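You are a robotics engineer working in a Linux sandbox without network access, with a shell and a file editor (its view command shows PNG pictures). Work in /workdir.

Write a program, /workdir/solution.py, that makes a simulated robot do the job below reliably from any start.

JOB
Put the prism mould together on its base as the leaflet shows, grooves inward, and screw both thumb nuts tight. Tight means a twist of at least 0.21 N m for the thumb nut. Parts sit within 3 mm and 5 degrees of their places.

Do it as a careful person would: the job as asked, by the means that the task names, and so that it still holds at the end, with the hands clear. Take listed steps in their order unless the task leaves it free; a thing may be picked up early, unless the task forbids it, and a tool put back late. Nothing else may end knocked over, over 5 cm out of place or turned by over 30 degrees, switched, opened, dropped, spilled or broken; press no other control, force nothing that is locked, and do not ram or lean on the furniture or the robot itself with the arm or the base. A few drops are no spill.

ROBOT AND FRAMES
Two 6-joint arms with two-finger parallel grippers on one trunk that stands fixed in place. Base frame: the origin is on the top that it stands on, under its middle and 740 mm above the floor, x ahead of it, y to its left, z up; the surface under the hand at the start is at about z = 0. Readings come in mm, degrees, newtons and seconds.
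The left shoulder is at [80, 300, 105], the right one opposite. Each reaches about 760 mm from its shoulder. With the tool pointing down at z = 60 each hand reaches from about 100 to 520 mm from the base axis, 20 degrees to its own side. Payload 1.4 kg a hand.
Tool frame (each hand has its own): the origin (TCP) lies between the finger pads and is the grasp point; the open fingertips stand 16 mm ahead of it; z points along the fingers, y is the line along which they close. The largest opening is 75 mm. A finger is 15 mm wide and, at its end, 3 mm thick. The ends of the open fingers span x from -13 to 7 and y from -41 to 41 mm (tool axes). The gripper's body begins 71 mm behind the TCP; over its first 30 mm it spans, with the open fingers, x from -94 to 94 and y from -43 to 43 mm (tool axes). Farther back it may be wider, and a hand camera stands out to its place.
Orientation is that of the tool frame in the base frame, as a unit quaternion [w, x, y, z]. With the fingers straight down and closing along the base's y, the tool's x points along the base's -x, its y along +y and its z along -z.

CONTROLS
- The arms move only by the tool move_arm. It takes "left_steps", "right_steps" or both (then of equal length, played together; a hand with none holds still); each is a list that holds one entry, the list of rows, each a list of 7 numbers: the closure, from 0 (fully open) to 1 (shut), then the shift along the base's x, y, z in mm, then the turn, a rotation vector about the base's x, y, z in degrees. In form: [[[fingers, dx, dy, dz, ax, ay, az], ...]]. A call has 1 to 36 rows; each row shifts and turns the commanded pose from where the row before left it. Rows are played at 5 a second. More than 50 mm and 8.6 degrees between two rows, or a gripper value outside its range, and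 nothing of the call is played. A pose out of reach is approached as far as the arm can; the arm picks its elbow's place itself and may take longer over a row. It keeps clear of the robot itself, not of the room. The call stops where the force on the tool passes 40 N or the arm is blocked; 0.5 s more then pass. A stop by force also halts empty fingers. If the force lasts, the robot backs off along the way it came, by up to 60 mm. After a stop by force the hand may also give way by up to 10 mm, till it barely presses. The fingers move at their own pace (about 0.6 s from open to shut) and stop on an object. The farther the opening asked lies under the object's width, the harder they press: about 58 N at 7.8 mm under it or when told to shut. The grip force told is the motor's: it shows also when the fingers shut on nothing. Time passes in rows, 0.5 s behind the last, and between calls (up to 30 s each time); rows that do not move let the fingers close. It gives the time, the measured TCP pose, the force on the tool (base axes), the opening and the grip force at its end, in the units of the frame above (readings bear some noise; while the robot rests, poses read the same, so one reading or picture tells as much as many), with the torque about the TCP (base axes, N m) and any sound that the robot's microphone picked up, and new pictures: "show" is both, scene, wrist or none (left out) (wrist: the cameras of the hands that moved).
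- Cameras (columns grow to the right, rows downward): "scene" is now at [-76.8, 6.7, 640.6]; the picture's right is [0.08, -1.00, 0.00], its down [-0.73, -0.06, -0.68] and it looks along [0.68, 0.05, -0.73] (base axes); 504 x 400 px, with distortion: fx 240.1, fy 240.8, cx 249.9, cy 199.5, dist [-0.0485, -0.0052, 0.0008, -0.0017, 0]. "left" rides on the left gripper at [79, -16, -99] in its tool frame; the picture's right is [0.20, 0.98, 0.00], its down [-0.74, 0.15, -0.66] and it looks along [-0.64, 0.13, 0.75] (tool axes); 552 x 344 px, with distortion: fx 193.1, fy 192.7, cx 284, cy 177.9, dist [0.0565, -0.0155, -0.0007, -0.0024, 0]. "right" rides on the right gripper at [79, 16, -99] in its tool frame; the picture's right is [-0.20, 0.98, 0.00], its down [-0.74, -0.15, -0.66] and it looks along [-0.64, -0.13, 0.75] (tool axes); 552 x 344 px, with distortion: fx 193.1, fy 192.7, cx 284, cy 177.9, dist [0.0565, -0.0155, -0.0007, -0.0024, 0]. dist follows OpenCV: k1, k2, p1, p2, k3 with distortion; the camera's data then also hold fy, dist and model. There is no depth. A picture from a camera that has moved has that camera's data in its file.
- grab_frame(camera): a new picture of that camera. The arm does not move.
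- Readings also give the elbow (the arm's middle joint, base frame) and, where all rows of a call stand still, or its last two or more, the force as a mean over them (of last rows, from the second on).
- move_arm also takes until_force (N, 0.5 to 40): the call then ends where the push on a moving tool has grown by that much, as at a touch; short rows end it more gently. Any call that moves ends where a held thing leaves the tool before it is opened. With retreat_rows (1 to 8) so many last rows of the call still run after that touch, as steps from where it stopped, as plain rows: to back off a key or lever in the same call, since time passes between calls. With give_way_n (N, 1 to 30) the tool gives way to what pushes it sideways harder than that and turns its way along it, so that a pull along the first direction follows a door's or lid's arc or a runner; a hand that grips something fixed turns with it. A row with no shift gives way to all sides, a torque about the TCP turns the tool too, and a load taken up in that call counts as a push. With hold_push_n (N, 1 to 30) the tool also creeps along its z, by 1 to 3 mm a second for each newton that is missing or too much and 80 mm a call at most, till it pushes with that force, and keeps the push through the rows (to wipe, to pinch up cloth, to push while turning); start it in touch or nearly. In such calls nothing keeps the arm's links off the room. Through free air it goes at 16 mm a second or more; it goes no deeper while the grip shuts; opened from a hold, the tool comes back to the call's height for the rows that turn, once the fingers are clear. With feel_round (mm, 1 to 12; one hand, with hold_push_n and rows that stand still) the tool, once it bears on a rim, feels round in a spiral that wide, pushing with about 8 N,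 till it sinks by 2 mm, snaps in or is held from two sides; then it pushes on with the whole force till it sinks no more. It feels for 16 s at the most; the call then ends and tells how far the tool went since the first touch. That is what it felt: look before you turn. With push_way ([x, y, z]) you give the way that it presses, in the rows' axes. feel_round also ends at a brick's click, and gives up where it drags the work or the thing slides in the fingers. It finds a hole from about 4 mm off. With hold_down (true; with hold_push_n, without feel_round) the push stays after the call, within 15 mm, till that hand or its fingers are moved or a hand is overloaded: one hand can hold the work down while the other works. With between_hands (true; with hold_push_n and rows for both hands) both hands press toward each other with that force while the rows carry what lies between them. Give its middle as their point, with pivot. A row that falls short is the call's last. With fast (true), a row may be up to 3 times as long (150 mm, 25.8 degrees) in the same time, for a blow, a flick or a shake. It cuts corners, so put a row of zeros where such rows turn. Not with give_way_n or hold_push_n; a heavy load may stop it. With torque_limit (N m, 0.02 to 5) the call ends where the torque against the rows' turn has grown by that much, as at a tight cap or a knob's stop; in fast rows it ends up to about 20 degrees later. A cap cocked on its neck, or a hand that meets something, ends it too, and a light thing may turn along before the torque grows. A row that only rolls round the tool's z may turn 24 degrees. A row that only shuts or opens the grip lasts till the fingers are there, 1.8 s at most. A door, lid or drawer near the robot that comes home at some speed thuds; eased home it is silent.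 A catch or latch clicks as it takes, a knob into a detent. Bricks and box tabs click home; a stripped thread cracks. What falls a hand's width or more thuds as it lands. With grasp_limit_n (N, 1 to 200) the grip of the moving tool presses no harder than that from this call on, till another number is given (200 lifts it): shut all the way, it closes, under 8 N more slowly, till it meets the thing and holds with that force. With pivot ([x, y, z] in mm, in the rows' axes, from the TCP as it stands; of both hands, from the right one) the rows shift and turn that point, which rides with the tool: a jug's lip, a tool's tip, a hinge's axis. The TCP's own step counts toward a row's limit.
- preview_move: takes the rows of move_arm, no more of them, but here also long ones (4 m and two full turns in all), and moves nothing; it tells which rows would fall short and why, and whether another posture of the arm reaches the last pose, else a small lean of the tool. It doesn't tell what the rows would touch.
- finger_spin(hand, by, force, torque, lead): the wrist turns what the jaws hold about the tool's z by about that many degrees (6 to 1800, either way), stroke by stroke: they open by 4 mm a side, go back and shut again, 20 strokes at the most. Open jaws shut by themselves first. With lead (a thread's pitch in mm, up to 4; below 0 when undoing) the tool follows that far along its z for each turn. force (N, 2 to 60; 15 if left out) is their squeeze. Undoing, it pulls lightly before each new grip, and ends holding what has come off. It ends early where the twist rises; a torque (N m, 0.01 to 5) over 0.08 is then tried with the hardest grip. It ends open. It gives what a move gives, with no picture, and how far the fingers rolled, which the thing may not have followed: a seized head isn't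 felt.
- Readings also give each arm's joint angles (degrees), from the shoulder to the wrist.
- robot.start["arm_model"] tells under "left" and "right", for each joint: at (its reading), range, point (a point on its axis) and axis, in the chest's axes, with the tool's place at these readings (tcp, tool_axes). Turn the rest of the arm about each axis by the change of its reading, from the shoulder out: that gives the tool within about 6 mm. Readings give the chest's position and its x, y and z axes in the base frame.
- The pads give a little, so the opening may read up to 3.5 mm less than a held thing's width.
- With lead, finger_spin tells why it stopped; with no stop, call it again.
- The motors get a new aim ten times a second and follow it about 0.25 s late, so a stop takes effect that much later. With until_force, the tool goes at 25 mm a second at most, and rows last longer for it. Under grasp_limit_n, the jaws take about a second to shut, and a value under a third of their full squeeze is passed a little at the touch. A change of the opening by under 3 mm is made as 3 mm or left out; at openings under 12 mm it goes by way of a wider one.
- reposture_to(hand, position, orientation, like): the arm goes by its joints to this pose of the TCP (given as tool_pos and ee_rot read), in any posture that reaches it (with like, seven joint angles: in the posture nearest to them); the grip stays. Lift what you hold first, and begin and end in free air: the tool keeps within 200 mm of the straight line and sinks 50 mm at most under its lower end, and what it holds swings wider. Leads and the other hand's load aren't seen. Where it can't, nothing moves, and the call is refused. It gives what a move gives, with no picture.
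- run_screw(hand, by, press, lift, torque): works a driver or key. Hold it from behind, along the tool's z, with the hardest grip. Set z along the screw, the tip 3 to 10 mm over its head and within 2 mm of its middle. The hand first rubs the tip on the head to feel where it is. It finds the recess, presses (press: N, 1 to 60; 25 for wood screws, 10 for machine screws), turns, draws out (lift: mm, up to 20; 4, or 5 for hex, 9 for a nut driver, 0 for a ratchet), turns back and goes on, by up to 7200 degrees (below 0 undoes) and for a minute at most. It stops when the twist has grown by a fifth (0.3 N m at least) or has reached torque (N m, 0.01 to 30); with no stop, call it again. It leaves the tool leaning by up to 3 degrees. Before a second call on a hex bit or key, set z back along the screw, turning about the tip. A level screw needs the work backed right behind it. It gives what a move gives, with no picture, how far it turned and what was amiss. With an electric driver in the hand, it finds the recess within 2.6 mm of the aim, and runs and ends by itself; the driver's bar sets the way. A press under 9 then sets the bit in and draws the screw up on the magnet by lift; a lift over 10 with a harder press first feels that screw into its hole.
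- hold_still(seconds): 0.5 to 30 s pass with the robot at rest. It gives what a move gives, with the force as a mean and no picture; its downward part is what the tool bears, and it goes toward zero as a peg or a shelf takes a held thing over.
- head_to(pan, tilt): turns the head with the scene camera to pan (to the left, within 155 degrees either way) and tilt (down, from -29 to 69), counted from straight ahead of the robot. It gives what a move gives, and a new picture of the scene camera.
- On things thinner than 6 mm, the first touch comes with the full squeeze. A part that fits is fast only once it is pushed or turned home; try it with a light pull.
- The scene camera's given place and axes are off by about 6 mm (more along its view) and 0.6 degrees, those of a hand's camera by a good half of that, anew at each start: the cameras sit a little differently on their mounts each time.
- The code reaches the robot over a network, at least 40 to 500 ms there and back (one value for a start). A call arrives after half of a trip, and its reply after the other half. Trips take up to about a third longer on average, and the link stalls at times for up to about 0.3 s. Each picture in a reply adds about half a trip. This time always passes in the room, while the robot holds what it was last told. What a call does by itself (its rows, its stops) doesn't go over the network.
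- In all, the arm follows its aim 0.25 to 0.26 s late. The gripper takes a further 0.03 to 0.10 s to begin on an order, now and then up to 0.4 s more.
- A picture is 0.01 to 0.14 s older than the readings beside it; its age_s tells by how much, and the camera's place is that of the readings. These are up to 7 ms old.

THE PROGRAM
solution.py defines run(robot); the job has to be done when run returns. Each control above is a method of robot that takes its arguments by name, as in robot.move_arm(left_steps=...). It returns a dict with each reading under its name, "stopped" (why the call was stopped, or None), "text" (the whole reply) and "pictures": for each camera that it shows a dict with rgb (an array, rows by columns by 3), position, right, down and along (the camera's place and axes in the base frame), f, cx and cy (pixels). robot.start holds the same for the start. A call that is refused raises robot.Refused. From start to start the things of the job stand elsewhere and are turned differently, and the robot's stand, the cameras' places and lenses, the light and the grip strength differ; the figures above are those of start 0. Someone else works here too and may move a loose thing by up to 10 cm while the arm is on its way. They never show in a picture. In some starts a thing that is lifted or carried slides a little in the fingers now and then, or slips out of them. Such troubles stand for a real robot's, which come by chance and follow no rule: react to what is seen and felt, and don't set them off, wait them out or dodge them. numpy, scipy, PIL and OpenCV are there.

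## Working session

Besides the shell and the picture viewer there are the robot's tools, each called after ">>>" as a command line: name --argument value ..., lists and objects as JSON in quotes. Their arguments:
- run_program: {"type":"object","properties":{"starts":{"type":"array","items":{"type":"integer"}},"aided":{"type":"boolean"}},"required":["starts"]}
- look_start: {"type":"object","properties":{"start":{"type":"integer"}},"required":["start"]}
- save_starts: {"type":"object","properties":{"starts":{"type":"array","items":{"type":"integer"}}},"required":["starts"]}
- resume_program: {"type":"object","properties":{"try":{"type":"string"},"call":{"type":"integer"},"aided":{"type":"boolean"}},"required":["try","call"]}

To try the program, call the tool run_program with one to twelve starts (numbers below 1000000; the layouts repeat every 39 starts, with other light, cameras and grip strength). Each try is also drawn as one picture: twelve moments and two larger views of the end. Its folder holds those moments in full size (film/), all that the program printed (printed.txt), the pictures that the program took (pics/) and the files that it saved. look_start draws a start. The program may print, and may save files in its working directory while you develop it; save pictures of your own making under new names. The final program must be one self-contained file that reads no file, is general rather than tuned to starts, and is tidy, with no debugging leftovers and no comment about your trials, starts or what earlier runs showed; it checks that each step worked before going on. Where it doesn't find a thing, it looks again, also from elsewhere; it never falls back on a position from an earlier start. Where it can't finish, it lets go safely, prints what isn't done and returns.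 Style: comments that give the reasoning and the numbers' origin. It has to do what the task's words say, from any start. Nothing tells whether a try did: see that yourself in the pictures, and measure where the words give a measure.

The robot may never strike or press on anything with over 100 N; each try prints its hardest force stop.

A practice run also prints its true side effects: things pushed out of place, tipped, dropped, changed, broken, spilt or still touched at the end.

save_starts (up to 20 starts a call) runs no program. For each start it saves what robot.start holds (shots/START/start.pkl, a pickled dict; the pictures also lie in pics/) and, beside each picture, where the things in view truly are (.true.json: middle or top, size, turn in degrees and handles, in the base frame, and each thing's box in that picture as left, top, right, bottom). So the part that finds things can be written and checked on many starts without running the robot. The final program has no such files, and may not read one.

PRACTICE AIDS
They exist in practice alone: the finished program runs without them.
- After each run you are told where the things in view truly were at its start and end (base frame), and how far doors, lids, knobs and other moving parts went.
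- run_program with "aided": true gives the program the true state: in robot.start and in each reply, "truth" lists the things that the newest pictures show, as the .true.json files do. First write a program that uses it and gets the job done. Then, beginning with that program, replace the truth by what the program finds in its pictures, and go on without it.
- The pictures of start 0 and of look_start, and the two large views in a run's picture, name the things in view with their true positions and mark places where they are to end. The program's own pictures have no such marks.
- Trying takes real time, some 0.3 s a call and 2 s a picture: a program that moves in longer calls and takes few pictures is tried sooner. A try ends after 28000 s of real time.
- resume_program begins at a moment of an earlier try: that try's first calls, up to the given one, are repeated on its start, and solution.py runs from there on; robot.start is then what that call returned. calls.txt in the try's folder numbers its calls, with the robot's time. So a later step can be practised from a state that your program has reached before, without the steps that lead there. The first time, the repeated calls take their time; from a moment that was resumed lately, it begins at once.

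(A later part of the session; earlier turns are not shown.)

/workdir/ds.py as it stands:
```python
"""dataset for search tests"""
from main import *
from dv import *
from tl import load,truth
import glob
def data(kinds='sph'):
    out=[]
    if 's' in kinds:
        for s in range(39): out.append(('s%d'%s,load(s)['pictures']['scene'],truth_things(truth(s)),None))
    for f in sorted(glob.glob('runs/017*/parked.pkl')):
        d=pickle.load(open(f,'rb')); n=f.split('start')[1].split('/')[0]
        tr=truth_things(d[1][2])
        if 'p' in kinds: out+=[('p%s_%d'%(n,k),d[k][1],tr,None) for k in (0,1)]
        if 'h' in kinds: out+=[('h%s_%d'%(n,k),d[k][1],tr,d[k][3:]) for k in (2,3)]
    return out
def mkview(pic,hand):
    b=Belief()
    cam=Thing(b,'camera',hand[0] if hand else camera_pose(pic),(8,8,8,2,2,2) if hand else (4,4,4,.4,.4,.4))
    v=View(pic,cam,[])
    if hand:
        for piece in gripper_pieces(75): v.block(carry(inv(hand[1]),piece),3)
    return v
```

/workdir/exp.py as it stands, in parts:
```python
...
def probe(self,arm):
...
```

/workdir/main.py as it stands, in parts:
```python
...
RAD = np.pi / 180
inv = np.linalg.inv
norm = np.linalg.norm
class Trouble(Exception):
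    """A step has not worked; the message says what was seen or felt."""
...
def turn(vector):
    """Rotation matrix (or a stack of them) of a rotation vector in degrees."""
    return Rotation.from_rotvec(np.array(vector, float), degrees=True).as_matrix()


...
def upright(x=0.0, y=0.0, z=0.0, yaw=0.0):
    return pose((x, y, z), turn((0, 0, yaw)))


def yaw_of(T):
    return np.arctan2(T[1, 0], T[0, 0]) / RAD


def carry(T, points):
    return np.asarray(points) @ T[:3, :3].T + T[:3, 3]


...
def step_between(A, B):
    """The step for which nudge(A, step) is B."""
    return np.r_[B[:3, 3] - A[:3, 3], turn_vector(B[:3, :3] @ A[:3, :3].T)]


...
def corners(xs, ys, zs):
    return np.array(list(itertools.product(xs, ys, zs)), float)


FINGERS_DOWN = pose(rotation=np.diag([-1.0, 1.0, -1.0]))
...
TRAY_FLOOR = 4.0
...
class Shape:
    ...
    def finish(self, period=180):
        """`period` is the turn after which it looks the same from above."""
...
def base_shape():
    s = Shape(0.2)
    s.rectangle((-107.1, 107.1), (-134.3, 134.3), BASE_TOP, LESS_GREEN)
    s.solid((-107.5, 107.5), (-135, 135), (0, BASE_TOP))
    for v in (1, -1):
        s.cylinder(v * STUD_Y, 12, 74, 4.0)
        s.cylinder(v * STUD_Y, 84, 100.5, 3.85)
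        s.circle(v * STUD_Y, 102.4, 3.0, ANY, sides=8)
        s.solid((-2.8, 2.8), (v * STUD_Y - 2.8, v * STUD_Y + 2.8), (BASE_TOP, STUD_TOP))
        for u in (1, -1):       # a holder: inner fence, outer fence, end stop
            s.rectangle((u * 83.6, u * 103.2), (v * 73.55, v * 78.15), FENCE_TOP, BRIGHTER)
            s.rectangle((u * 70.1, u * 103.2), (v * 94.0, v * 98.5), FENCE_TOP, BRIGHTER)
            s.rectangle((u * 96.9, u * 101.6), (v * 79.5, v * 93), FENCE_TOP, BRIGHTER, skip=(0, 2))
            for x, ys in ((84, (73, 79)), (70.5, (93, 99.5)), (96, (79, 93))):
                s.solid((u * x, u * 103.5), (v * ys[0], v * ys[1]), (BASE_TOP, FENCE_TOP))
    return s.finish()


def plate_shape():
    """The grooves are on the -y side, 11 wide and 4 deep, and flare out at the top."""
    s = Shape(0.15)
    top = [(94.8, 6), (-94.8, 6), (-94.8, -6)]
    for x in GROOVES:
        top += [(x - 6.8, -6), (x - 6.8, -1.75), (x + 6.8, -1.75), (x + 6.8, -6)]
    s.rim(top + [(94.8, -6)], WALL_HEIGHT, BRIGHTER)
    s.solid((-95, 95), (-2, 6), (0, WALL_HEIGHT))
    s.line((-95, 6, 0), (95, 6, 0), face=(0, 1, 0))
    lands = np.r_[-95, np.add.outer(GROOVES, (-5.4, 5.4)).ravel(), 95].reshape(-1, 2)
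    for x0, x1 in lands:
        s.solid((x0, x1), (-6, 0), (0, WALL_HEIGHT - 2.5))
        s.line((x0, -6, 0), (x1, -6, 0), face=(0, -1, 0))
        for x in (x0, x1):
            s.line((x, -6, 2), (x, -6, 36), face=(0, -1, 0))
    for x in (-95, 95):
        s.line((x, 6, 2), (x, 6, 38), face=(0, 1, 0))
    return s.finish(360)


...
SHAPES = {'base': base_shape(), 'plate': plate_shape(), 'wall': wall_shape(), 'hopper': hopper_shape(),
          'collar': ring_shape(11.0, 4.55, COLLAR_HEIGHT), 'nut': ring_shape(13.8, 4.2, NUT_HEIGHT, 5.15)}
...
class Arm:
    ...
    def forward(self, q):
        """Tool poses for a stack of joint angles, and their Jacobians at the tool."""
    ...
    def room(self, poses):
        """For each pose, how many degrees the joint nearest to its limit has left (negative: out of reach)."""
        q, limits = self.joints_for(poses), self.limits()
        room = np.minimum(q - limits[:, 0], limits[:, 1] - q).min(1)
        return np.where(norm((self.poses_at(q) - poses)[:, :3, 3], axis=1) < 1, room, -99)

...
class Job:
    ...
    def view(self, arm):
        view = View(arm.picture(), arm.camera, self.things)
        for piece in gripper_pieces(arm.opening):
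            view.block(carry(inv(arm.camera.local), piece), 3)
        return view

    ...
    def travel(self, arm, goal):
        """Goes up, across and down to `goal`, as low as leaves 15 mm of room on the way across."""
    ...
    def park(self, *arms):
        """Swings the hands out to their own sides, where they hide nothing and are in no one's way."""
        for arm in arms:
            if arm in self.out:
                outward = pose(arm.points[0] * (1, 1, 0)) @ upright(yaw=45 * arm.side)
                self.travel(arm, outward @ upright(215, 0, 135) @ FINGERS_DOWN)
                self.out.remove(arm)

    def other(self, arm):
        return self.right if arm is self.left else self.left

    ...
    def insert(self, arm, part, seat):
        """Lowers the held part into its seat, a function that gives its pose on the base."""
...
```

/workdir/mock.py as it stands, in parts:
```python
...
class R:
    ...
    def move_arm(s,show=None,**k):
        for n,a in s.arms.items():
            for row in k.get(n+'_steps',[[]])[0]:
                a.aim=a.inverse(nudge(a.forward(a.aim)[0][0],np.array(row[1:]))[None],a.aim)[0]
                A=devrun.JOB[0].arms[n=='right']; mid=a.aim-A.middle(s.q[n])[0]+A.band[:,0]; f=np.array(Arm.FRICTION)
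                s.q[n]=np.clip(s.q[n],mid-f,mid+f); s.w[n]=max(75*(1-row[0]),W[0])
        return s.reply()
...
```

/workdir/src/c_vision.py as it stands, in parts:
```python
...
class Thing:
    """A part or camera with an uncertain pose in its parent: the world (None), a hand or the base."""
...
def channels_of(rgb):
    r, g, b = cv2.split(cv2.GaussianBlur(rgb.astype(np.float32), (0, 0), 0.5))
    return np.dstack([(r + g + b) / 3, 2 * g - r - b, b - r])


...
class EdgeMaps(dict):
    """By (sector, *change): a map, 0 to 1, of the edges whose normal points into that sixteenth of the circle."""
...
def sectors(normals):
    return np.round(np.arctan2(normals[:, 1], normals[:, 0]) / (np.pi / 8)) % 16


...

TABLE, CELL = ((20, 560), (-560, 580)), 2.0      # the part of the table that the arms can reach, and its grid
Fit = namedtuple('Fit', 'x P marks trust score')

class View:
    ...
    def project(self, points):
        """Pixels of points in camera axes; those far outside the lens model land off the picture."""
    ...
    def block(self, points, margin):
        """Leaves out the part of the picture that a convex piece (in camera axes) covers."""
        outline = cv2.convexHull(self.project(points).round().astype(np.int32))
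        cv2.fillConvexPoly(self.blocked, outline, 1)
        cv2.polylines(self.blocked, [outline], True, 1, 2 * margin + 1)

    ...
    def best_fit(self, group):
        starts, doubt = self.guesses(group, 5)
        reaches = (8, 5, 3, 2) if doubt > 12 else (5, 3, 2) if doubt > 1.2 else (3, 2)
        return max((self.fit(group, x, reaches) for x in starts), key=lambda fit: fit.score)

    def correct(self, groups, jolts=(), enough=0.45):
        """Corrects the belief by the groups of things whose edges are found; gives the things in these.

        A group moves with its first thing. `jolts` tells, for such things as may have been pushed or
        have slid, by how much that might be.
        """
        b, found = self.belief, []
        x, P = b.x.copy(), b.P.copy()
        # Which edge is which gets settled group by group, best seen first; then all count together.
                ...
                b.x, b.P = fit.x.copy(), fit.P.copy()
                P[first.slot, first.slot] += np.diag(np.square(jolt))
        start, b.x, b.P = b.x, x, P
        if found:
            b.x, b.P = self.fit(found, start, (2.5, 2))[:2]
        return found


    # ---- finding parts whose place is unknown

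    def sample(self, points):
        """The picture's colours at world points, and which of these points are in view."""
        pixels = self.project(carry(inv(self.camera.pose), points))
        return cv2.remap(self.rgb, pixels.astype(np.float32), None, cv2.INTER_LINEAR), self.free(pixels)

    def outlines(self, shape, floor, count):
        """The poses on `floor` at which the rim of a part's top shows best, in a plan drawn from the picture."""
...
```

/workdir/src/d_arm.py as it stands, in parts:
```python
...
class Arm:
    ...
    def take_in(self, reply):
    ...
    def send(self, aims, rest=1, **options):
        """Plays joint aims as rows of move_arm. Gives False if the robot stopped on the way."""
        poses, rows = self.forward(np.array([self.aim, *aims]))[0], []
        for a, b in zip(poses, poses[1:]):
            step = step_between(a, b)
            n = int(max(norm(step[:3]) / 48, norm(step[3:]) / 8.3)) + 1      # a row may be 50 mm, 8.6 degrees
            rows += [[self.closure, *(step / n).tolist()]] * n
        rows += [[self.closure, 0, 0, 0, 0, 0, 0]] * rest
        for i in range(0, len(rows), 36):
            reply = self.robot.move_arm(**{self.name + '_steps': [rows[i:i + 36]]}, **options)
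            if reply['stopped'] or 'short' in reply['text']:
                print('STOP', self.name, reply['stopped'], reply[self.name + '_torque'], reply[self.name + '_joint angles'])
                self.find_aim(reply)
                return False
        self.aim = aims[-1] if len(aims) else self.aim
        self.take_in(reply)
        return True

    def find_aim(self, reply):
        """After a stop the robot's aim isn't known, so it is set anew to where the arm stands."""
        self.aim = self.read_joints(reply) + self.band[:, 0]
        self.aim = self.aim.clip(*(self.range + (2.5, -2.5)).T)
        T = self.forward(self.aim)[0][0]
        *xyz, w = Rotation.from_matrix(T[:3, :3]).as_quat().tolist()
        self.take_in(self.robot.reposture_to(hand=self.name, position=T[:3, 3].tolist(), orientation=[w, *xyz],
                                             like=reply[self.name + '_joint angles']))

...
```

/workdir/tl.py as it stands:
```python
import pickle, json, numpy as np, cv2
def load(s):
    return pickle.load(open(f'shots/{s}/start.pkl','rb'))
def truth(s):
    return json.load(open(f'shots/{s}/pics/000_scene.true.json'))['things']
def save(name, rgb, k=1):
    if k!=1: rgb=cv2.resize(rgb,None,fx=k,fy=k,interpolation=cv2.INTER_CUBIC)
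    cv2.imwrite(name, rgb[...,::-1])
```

```bash
cd /workdir && python - <<'E'
p='src/c_vision.py'; s=open(p).read()
s=s[:s.index("    # ---- finding parts whose place")].rstrip()+'\n'
s=s.replace('''TABLE, CELL = ((20, 560), (-560, 580)), 2.0      # the part of the table that the arms can reach, and its grid
''','')
open(p,'w').write(s)
open('src/ca_search.py','w').write('''

# ---------------------------------------------------------------------------- finding parts

# A part's top as pictures show it: the change across its rim, the score that its rim gets at least,
# and, as logarithms of ratios to the table's green, its least brightness and its range of red over blue.
Looks = namedtuple('Looks', 'count change score brightness tint')
LOOKS = {
    'base': Looks(1, (0, -2, 0), 0.55, -0.45, (-0.12, 0.12)),
    'hopper': Looks(1, (1, 0, 1), 0.6, -0.6, (-0.9, -0.25)),
    'plate': Looks(2, (0.7, 0, -0.7), 0.7, -0.45, (0.13, 0.4)),
    'wall': Looks(4, (0.7, 0, 0), 0.78, -0.1, (-0.15, 0.13)),
    'nut': Looks(2, (0.5, 0, -0.7), 0.7, -0.5, (0.45, 1.5)),
    'collar': Looks(2, (0.5, 0, 0), 0.8, 0.25, (-0.15, 0.2)),
}


class Search:
    """Looks all over the table in one view for parts whose places are unknown."""
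    CELL = 2.0
    X, Y = np.meshgrid(np.arange(20, 540, CELL), np.arange(-560, 580, CELL))     # what the arms can reach

    def __init__(self, view):
        self.view = view
        rgb, free = self.plan(0)
        r, g, b = (rgb[free] + 1.0).T
        self.table = np.median(rgb[free][(g * g > 1.22 * r * b) & (g > 60)], 0)
        for thing in view.things:
            self.cover(thing)

    def cover(self, thing):
        """What a known part fills in the picture is no other part. Others may stand on the base, though."""
        for box in thing.shape.boxes[thing.kind == 'base':]:
            self.view.block(carry(inv(self.view.camera.pose) @ thing.pose, corners(*box.T)), 1)

    def sample(self, points):
        """The picture's colours at a grid of world points, and which of these points are in view."""
        pixels = self.view.project(carry(inv(self.view.camera.pose), points))
        return cv2.remap(self.view.rgb, pixels.astype(np.float32), None, cv2.INTER_LINEAR), self.view.free(pixels)

    def plan(self, height):
        """The picture as it would be from straight above, if all things were that high."""
        return self.sample(np.dstack([self.X, self.Y, np.full_like(self.X, height)]))

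    def colour(self, points):
        """Brightness and tint (see LOOKS) of most of these points."""
        rgb, free = self.sample(points[None])
        ratio = np.log((np.median(rgb[free] if free.any() else rgb[0], 0) + 1) / self.table)
        return ratio.mean(), ratio[0] - ratio[2]

    def outlines(self, shape, change):
        """Yields the scores and poses at which the rim of a shape's top shows in the plan, best first."""
        rim = shape.top[::1 + len(shape.top) // 70]
        points, reach = shape.point[rim], norm(shape.point[rim, :2], axis=1).max()
        rgb, free = self.plan(points[0, 2] + TRAY_FLOOR / 2)
        maps, pad = EdgeMaps(channels_of(rgb), ~free, other=0), int(reach / self.CELL) + 2
        # What is hidden counts as a third of an edge, so a part may be hidden in part but not wholly.
        maps = [np.pad(np.where(free, maps[(sector, *change)], 0.33), pad) for sector in range(16)]
        best, yaws = np.zeros((2, *free.shape))
        for yaw in np.arange(0, shape.period, 5 / reach / RAD):     # steps that move its ends by 5 mm
            R, score = turn((0, 0, yaw)), 0
            for (u, v, _), k in zip(np.round(points @ R.T / self.CELL).astype(int) + pad, sectors(shape.inward[rim] @ R.T)):
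                score += maps[k][v:v + free.shape[0], u:u + free.shape[1]]
            yaws[score > best], best = yaw, np.maximum(score, best)
        smooth = cv2.GaussianBlur(best, (0, 0), 1)       # its peaks are in the middle of the flat tops of `best`
        while True:
            k = np.unravel_index(smooth.argmax(), smooth.shape)
            T = upright(self.X[k], self.Y[k], TRAY_FLOOR / 2, yaws[k])
            yield best[k] / len(rim), T
            away = np.abs(carry(inv(T), np.dstack([self.X, self.Y, self.X])))[..., :2]
            smooth[(away < np.abs(points[:, :2]).max(0) * (2, 1) ** (reach > 50) + 8).all(2)] = 0

    def find(self, kind):
        """Yields the poses of parts of this kind, the clearest first."""
        shape, looks = SHAPES[kind], LOOKS[kind]
        for score, T in itertools.islice(self.outlines(shape, looks.change), 25):
            brightness, tint = self.colour(carry(T, shape.point[shape.top] + 2.5 * shape.inward[shape.top]))
            if score > looks.score and brightness > looks.brightness and looks.tint[0] < tint < looks.tint[1]:
                self.score = score
                yield T
''')
p='src/ca_search.py'; s=open(p).read()
s=s.replace("np.abs(points[:, :2]).max(0) * (2, 1) ** (reach > 50) + 8","np.abs(points[:, :2]).max(0) + 10")
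open(p,'w').write(s)
p='src/c_vision.py'; s=open(p).read()
s=s.replace("    return np.round(np.arctan2(normals[:, 1], normals[:, 0]) / (np.pi / 8)) % 16","    return np.round(np.arctan2(normals[:, 1], normals[:, 0]) / (np.pi / 8)).astype(int) % 16")
open(p,'w').write(s)
p='src/b_shapes.py'; s=open(p).read()
s=s.replace("return s.finish(360)","return s.finish()")
open(p,'w').write(s)
E
cat > build.sh <<'E'
cd /workdir/src && cat $(LC_ALL=C ls *.py) > /workdir/main.py
E
sh build.sh; cat > t20.py <<'E'
from ds import *
import time,sys
rows=[]
for name,pic,tr,hand in data(sys.argv[1]):
    v=mkview(pic,hand); S=Search(v); line=''; n=0
    for kind,L in LOOKS.items():
        c=0
        for T in S.find(kind):
            near=min(tr,key=lambda t:np.hypot(t[1]-T[0,3],t[2]-T[1,3])+(t[0]!=kind)*12); d=np.hypot(near[1]-T[0,3],near[2]-T[1,3])
            ok=near[0]==kind and d<(24 if not hand else 32)
            if ok and c<L.count: rows.append((kind,S.score,d,abs((yaw_of(T)-near[4]+90)%180-90)*(kind not in('nut','collar')))); n+=1
            else: line+=' [%s %s %.2f (%d,%d) near %s %d]'%('FALSE' if c<L.count else 'extra',kind,S.score,T[0,3],T[1,3],near[0],d)
            if c<L.count: S.cover(Thing(v.belief,kind,T,np.zeros(6)))
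            c+=1
    if line or n<12 and not hand: print(name,n,line)
for k in LOOKS:
    a=np.array([r[1:] for r in rows if r[0]==k]); print(k,len(a),a.min(0),np.median(a,0),a.max(0))
E
(python t20.py p > /tmp/p.txt & python t20.py h > /tmp/h.txt; wait); cat /tmp/p.txt /tmp/h.txt
```

```text
p24_1 12  [extra base 0.56 (330,374) near wall 10]
p26_1 12  [extra base 0.57 (322,386) near wall 20]
base 24 [0.85 1.41 0.  ] [0.88 7.44 0.67] [ 0.92 17.03  1.58]
hopper 24 [0.82 2.   0.  ] [0.94 7.73 0.  ] [ 0.96 20.1   0.  ]
plate 48 [0.77 2.   0.53] [0.86 6.32 0.53] [ 0.91 18.11  2.49]
wall 96 [0.86 0.   0.06] [ 0.96 10.77  0.06] [ 0.98 21.4   3.52]
nut 48 [0.9  1.41 0.  ] [0.97 7.81 0.  ] [ 0.98 20.02  0.  ]
collar 48 [0.84 1.41 0.  ] [0.95 5.96 0.  ] [ 0.97 19.03  0.  ]
h17_2 4  [FALSE wall 0.88 (474,-100) near hopper 181]
h19_3 6  [extra collar 0.94 (154,-340) near nut 14]
h8_3 6  [FALSE base 0.55 (280,22) near base 36]
base 15 [0.55 2.   0.25] [0.61 9.9  1.9 ] [ 0.75 28.16  6.92]
hopper 11 [0.61 4.   0.  ] [ 0.77 11.31  2.06] [ 0.81 18.97  4.6 ]
plate 24 [0.87 0.   0.53] [0.9  6.32 0.53] [ 0.92 11.66  5.5 ]
wall 31 [0.78 0.   0.06] [0.87 5.66 0.06] [ 0.99 20.12  6.45]
nut 23 [0.72 2.24 0.  ] [0.99 6.71 0.  ] [ 0.99 15.13  0.  ]
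collar 24 [0.95 2.24 0.  ] [0.97 7.34 0.  ] [ 0.98 15.81  0.  ]
```

```bash
cd /workdir && grep -h -i "blocked\|body" runs/01[3-6]*/printed.txt | cut -c1-420 | head; cat > probe.py <<'E'
from main import *
np.set_printoptions(precision=1,suppress=True)
def go(robot):
    job=Job(robot); n=0
    for arm in job.arms:
        job.park(job.other(arm))
        job.travel(arm,upright(170,120*arm.side,140,-60*arm.side)@FINGERS_DOWN)
        for x,y in ((105,-30),(120,-30),(135,-30),(120,30),(135,30),(150,0)):
            line=''
            for yaw in range(-180,180,30):
                out=''
                for z in (20,70):
                    T=upright(x,y,z,yaw)@FINGERS_DOWN
                    if arm.room(T[None])[0]<0: out+='-'; continue
                    step=step_between(arm.forward(arm.aim)[0][0],T)
                    r=robot.preview_move(**{arm.name+'_steps':[[[0,*step.tolist()]]]})
                    t=r['text']
                    if n<2 or ('body' in t and n<100): print(t[:500]); n+=1+100*('body' in t)
                    out+='B' if 'body' in t or 'robot' in t else 's' if 'short' in t and 'no row' not in t.lower() else '.'
                line+=' %d:%s'%(yaw,out)
            print(arm.name,x,y,line)
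E
cat > solution.py <<'E'
import sys; sys.path.insert(0,'/workdir')
import probe
def run(robot): probe.go(robot)
E
```

```text
    JOB[0]=job; (body or Job.assemble)(job)
  File "/workdir/exp.py", line 11, in body
    JOB[0]=job; (body or Job.assemble)(job)
  File "/workdir/exp.py", line 11, in body
   TEXT 391 move_arm ['stops so far: 1', "stopped in row 34 (left hand): the arm was blocked (arm near the robot's body); the commanded pose is now the measured one"]
STOP left stopped in row 34 (left hand): the arm was blocked (arm near the robot's body); the commanded pose is now the measured one [-0.02, 0.0, 0.02] [85.7, 21.9, 0.0, 87.9, 68.8, 85.4, -2.9]
   TEXT 394 move_arm ["left hand out of reach, approached as far as the arm can: row 3 (row 3: the arm would meet the robot's body; short by 11.0 mm and 1.0 degrees)", 'stops so far: 1']
    JOB[0]=job; (body or Job.assemble)(job)
  File "/workdir/exp.py", line 47, in body
```

>>> run_program --starts '[22]'

```text
start 22: the program ran to its end; ended at 66 s after 196 calls; force stops 0; side effects: none; picture: runs/018_start22/film.png
truly, at the start (base frame, mm): prism mould base middle [264.0, 89.0, 51.0], turned -97.0 degrees; mould wall middle [240.0, 376.0, 24.0], turned -90.0 degrees; mould wall middle [290.0, 384.0, 24.0], turned -90.0 degrees; mould wall middle [340.0, 376.0, 24.0], turned -90.0 degrees; mould wall middle [390.0, 384.0, 24.0], turned -90.0 degrees; grooved end plate middle [190.0, 380.0, 24.0], turned 0.0 degrees; grooved end plate middle [188.0, -230.0, 24.0], turned 0.0 degrees; filling hopper middle [348.0, -230.0, 18.0], turned -90.0 degrees; spacer collar middle [233.0, -130.0, 16.0], turned -90.0 degrees; spacer collar middle [233.0, -195.0, 16.0], turned -90.0 degrees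; thumb nut middle [233.0, -265.0, 12.0], turned -90.0 degrees; thumb nut middle [233.0, -330.0, 12.0], turned -90.0 degrees; hopper tray middle [295.0, -230.0, 6.0], turned -90.0 degrees; wall tray middle [295.0, 380.0, 6.0], turned -90.0 degrees; prism mould leaflet middle [551.0, 128.0, 133.0], turned -90.0 degrees; platform scale tare button middle [790.0, -343.0, -5.0], slid to -0.0 (shut 0.0, open 2.0)
truly, at the end (base frame, mm): prism mould base middle [264.0, 89.0, 51.0], turned -97.0 degrees; mould wall middle [240.0, 376.0, 24.0], turned -90.0 degrees; mould wall middle [290.0, 384.0, 24.0], turned -90.0 degrees; mould wall middle [340.0, 376.0, 24.0], turned -90.0 degrees; mould wall middle [390.0, 384.0, 24.0], turned -90.0 degrees; grooved end plate middle [190.0, 380.0, 24.0], turned 0.0 degrees; grooved end plate middle [188.0, -230.0, 24.0], turned 0.0 degrees; filling hopper middle [348.0, -230.0, 18.0], turned -90.0 degrees; spacer collar middle [233.0, -130.0, 16.0], turned -90.0 degrees; spacer collar middle [233.0, -195.0, 16.0], turned -90.0 degrees; thumb nut middle [233.0, -265.0, 12.0], turned -90.0 degrees; thumb nut middle [233.0, -330.0, 12.0], turned -90.0 degrees; wall tray middle [295.0, 380.0, 6.0], turned -90.0 degrees; hopper tray middle [295.0, -230.0, 6.0], turned -90.0 degrees
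truly, parts that move: platform scale tare button slides from 0 (shut) to 2 (open) mm: -0 at the start, -0 to -0 on the way, -0 at the end; chest of test sheets this monday drawer slides from 0 (shut) to 260 (open) mm: 0 at the start, 0 to 0 on the way, 0 at the end
left hand would fall short: row 1 (row 1: the arm would meet the robot's body; short by 62.0 mm and 36.0 degrees; no clear posture reaches the last pose from here; it does with the tool turned by [0.0, 15.0, 0.0] degrees about the base axes)
left 105 -30  -180:B. -150:B. -120:B. -90:.. -60:.. -30:B. 0:.. 30:.. 60:-- 90:-- 120:-- 150:--
left 120 -30  -180:B. -150:B. -120:.. -90:.. -60:.. -30:.. 0:.. 30:.. 60:-- 90:-- 120:-- 150:--
left 135 -30  -180:.. -150:B. -120:.. -90:.. -60:.. -30:.. 0:.. 30:.. 60:-- 90:-- 120:-- 150:--
left 120 30  -180:B. -150:B. -120:B. -90:.. -60:.. -30:.. 0:.. 30:.. 60:-- 90:-- 120:-- 150:--
left 135 30  -180:.. -150:.. -120:.. -90:.. -60:.. -30:.. 0:.. 30:.. 60:-- 90:-- 120:-- 150:--
left 150 0  -180:.. -150:.. -120:.. -90:.. -60:.. -30:.. 0:.. 30:.. 60:-- 90:-- 120:-- 150:--
right 105 -30  -180:B. -150:-- -120:-- -90:-- -60:-- -30:.. 0:.. 30:.. 60:.. 90:.. 120:B. 150:B.
right 120 -30  -180:B. -150:-- -120:-- -90:-- -60:-- -30:.. 0:.. 30:.. 60:.. 90:.. 120:B. 150:B.
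right 135 -30  -180:.. -150:-- -120:-- -90:-- -60:-- -30:.. 0:.. 30:.. 60:.. 90:.. 120:.. 150:..
right 120 30  -180:B. -150:-- -120:-- -90:-- -60:-- -30:.. 0:.. 30:.. 60:.. 90:.. 120:.. 150:B.
right 135 30  -180:.. -150:-- -120:-- -90:-- -60:-- -30:.. 0:.. 30:.. 60:.. 90:.. 120:.. 150:B.
right 150 0  -180:.. -150:-- -120:-- -90:-- -60:-- -30:.. 0:.. 30:.. 60:.. 90:.. 120:.. 150:..
```

```bash
cd /workdir && df -h . | tail -1; du -sh runs/010_start0; tail -1 runs/010_start0/printed.txt; cp -r src old/src_v1; python - <<'E'
p='src/ca_search.py'; s=open(p).read()
s=s[:s.index('class Search')]+'''class Search:
    """Looks all over the table, in one view, for parts whose places are unknown."""
    CELL = 2.0
    X, Y = np.meshgrid(np.arange(20, 540, CELL), np.arange(-560, 580, CELL))     # what the arms can reach

    def __init__(self, view):
        self.view = view
        rgb, free = self.plan(0)
        r, g, b = (rgb[free] + 1.0).T
        self.table = np.median(rgb[free][(g * g > 1.22 * r * b) & (g > 60)], 0)

    def cover(self, things):
        """What a known part fills in the picture is no other part. Others may stand on the base, though."""
        for thing in things:
            for box in thing.shape.boxes[int(thing.kind == 'base'):]:
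                self.view.block(carry(inv(self.view.camera.pose) @ thing.pose, corners(*box.T)), 1)

    def sample(self, points):
        """The picture's colours at a grid of world points, and which of these points are in view."""
        pixels = self.view.project(carry(inv(self.view.camera.pose), points))
        return cv2.remap(self.view.rgb, pixels.astype(np.float32), None, cv2.INTER_LINEAR), self.view.free(pixels)

    def plan(self, height):
        """The picture as it would be from straight above, if all things were that high."""
        return self.sample(np.dstack([self.X, self.Y, np.full_like(self.X, height)]))

    def compare(self, rgb):
        """Brightness and tint (see LOOKS) of colours, and whether they are about as green as the table."""
        r, g, b = np.moveaxis(np.log((rgb + 1.0) / self.table), -1, 0)
        return (r + g + b) / 3, r - b, (2 * g - r - b > -0.12) & (np.abs(r - b) < 0.3)

    def around(self, shape, T, inset):
        """Compares the colours at a distance inside the rim of a part's top (negative: outside)."""
        return self.compare(self.sample(carry(T, shape.point[shape.top] + inset * shape.inward[shape.top])[None])[0])

    def outlines(self, shape, change):
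        """Yields the scores and poses at which the rim of a shape's top shows in the plan, best first."""
        rim = shape.top[::1 + len(shape.top) // 70]
        points, reach = shape.point[rim], norm(shape.point[rim, :2], axis=1).max()
        rgb, free = self.plan(points[0, 2] + TRAY_FLOOR / 2)
        maps, pad = EdgeMaps(channels_of(rgb), ~free, other=0), int(reach / self.CELL) + 2
        # What is hidden counts as a third of an edge, so a part may be hidden in part but not wholly.
        maps = [np.pad(np.where(free, maps[(sector, *change)], 0.33), pad) for sector in range(16)]
        best, yaws = np.zeros((2, *free.shape))
        for yaw in np.arange(0, shape.period, 5 / reach / RAD):     # steps that move its ends by 5 mm
            R, score = turn((0, 0, yaw)), 0
            for (u, v, _), k in zip(np.round(points @ R.T / self.CELL).astype(int) + pad, sectors(shape.inward[rim] @ R.T)):
                score += maps[k][v:v + free.shape[0], u:u + free.shape[1]]
            yaws[score > best], best = yaw, np.maximum(score, best)
        smooth = cv2.GaussianBlur(best, (0, 0), 1)       # has its peaks in the middle of flat tops
        while True:
            k = np.unravel_index(smooth.argmax(), smooth.shape)
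            T = upright(self.X[k], self.Y[k], TRAY_FLOOR / 2, yaws[k])
            yield best[k] / len(rim), T
            away = np.abs(carry(inv(T), np.dstack([self.X, self.Y, self.X])))[..., :2]
            smooth[(away < np.abs(points[:, :2]).max(0) + 10).all(2)] = 0

    def find(self, kind):
        """Yields the poses of parts of this kind, the clearest first, on the table or in a tray."""
        shape, looks = SHAPES[kind], LOOKS[kind]
        for score, T in itertools.islice(self.outlines(shape, looks.change), 25):
            brightness, tint, _ = map(np.median, self.around(shape, T, 2.5))
            beside, _, green = self.around(shape, T, -12)
            if (score > looks.score and brightness > looks.brightness and looks.tint[0] < tint < looks.tint[1]
                    and np.percentile(beside, 70) < 0.3):        # brighter than that is the leaflet's paper
                yield upright(*T[:2, 3], 0 if kind == 'base' or green.mean() > 0.6 else TRAY_FLOOR, yaw_of(T))

    def meeting_place(self):
        """A bare spot between the arms. Nearer than 130 mm to the mast, the robot won't let a hand go."""
        room = self.CELL * cv2.distanceTransform(cv2.medianBlur(np.uint8(self.compare(self.plan(0)[0])[2]), 5), cv2.DIST_L2, 3)
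        worth = np.minimum(room, 40) - 0.3 * np.abs(self.X - 150) - 0.1 * np.abs(self.Y) - 99 * (self.X < 130)
        k = np.unravel_index(worth.argmax(), worth.shape)
        return upright(self.X[k], self.Y[k])
'''
s=s.replace("Looks = namedtuple('Looks', 'count change score brightness tint')","Looks = namedtuple('Looks', 'count change score brightness tint')")
open(p,'w').write(s)

p='src/c_vision.py'; s=open(p).read()
s=s.replace('''    def correct(self, groups''','''    def face(self, thing):
        """Turns a thing end for end if it fits the picture better that way; gives whether it did."""
        anchor = thing.anchor
        score = self.best_fit([thing]).score
        thing.anchor = anchor @ upright(yaw=180)
        other = self.best_fit([thing]).score
        print('      face', round(score, 1), round(other, 1))
        if other <= score:
            thing.anchor = anchor
        return other > score

    def correct(self, groups''')
open(p,'w').write(s)

p='src/d_arm.py'; s=open(p).read()
old=s[s.index('        """Plays joint aims as rows'):s.index('    def find_aim')]
new='''        """Plays joint aims as rows of move_arm. Gives False if a torque limit ended that early."""
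        poses, rows = self.forward(np.array([self.aim, *aims]))[0], []
        for a, b in zip(poses, poses[1:]):
            step = step_between(a, b)
            n = int(max(norm(step[:3]) / 48, norm(step[3:]) / 8.3)) + 1      # a row may be 50 mm, 8.6 degrees
            rows += [[self.closure, *(step / n).tolist()]] * n
        rows += [[self.closure, 0, 0, 0, 0, 0, 0]] * rest
        for i in range(0, len(rows), 36):
            reply = self.robot.move_arm(**{self.name + '_steps': [rows[i:i + 36]]}, **options)
            stop = reply['stopped'] or 'out of reach' in reply['text'] and 'a pose was out of reach'
            if stop:
                print('STOP', self.name, stop, reply[self.name + '_torque'], reply[self.name + '_joint angles'])
                self.find_aim(reply)
                if 'torque_limit' in options and 'torque' in stop:
                    return False
                raise Trouble(stop)
        self.aim = aims[-1] if len(aims) else self.aim
        self.take_in(reply)
        return True

'''
s=s.replace(old,new)
open(p,'w').write(s)
E
grep -h "STOP" runs/01*/printed.txt | cut -c1-200 | sort | uniq | head -20
```

```text
/dev/vda        252G  2.8G   79G   4% /
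185M	runs/010_start0
real s 951.2220113277435 cpu 82.780979973
STOP left None [0.03, 0.06, 0.02] [85.5, 22.5, 0.0, 89.0, 66.8, 85.5, -3.0]
STOP left stopped in row 24 (left hand): the held thing left the tool; the commanded pose is now the measured one [-0.02, -0.01, -0.01] [20.4, 13.3, 0.0, 94.3, 64.8, 88.7, 35.1]
STOP left stopped in row 34 (left hand): the arm was blocked (arm near the robot's body); the commanded pose is now the measured one [-0.02, 0.0, 0.02] [85.7, 21.9, 0.0, 87.9, 68.8, 85.4, -2.9]
STOP left stopped in row 9 (left hand): the torque grew by the amount asked; the commanded pose is now the measured one [-0.05, -0.42, -0.05] [17.6, 4.9, 0.0, 104.5, 67.0, 86.6, 89.8]
STOP right .9]
STOP right 0.0]
STOP right stopped in row 24 (right hand): the torque grew by the amount asked; the commanded pose is now the measured one [-0.21, 0.03, 0.0] [34.4, 25.5, 0.0, 79.0, 75.8, 89.1, 43.8]
STOP right stopped in row 25 (right hand): the held thing left the tool; the commanded pose is now the measured one [-0.02, 0.04, 0.0] [80.5, 12.4, 0.0, 109.1, 58.3, 88.9, -1.1]
STOP right stopped in row 27 (right hand): the torque grew by the amount asked; the commanded pose is now the measured one [-0.17, 0.0, -0.07] [44.0, 25.8, 0.0, 78.2, 75.8, 90.1, -39.8]
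```

```bash
cd /workdir && for f in $(grep -l "held thing" runs/01*/printed.txt); do echo == $f; grep -v "inch" $f | grep -B7 -A4 "STOP.*held thing" | cut -c1-260; done; grep -h -i "sound\|heard\|thud" runs/01*/printed.txt | cut -c1-200 | head
```

```text
== runs/012_start0/printed.txt
== runs/013_start0/printed.txt
    [1 c377 t850 r] [-0.  0.  0.  0.  0.  0.] | n57:0.90
    [2 c379 t853 r] [ 0.  0. -0.  0. -0.  0.] | n62:0.90
  grasp miss [-0.97 -0.21 -0.78  0.22  0.06 -0.02]
  closed 25.2 58.2
    [3 c386 t862 r] [ 0. -0.  0. -0. -0.  0.] | N40:0.90
  held [0.97 0.12 1.   0.22 0.19 0.01] [0.4, -0.5, 0.6]
   TEXT 387 move_arm ['stopped in row 25 (right hand): the held thing left the tool; the commanded pose is now the measured one']
STOP right stopped in row 25 (right hand): the held thing left the tool; the commanded pose is now the measured one [-0.02, 0.04, 0.0] [80.5, 12.4, 0.0, 109.1, 58.3, 88.9, -1.1]
      jolt nut [ 1.49  0.5  21.87  0.53 -0.92  0.01] -7.4 15.1
    [4 c389 t870 r] [ 0.  0. -0. -0. -0.  0.] | N45:0.88
  set down [-1.21  2.47 -3.6   0.69 -0.17 -0.38]
choose left nut 0 0.024036299586251218 0.22299305224896837
--
    [14 c425 t945 l] [-0.7  0.1  0.2  0.   0.1 -0. ] | b202:0.85 p88:0.84 p63:0.72 w46:0.84 w32:0.85 w24:0.87 h372:0.85 c12:0.76 c30:0.73 n13:0.89 n57:0.84
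    [15 c428 t950 l] [ 0.   0.2 -0.2  0.   0.   0. ] | b219:0.85 p94:0.84 p64:0.74 w51:0.87 w44:0.84 w12:0.90 h366:0.84 c43:0.80 n60:0.79
  stroke 32 nut 89.99634078297366 off [-0.84 -0.71 -9.71]
    w 25.5 [2.5, -0.5, 0.5] [-0.04, 0.0, -0.26] [-0.9   1.57 -1.19  1.08 -0.26 -3.02]
    [16 c433 t971 l] [-0.2  0.1  0.  -0.1  0.1 -0. ] | b219:0.85 p93:0.84 p65:0.80 w50:0.86 w42:0.86 w20:0.89 h374:0.85 c41:0.80 n10:0.90 n64:0.86
  stroke 32 nut 89.49960418496892 off [ -0.09   1.21 -11.24]
   TEXT 435 move_arm ['stopped in row 24 (left hand): the held thing left the tool; the commanded pose is now the measured one']
STOP left stopped in row 24 (left hand): the held thing left the tool; the commanded pose is now the measured one [-0.02, -0.01, -0.01] [20.4, 13.3, 0.0, 94.3, 64.8, 88.7, 35.1]
    w 0.0 [0.6, 0.1, -0.6] [-0.03, 0.02, -0.02] [-0.75 -0.    0.33 -0.4   0.06 -0.58]
    [17 c439 t992 l] [-0.   0.4  0.1 -0.  -0.   0.1] | b223:0.83 p96:0.86 p65:0.81 w34:0.86 w35:0.86 w21:0.86 h384:0.84 c41:0.78 n10:0.90 n65:0.74
  stroke 32 nut 89.38967215731465 off [  2.25   3.02 -11.28]
    w 25.5 [2.7, 3.2, 2.4] [-0.03, -0.02, -0.06] [-0.95  0.64 -0.74  0.75  1.81 -1.07]
```

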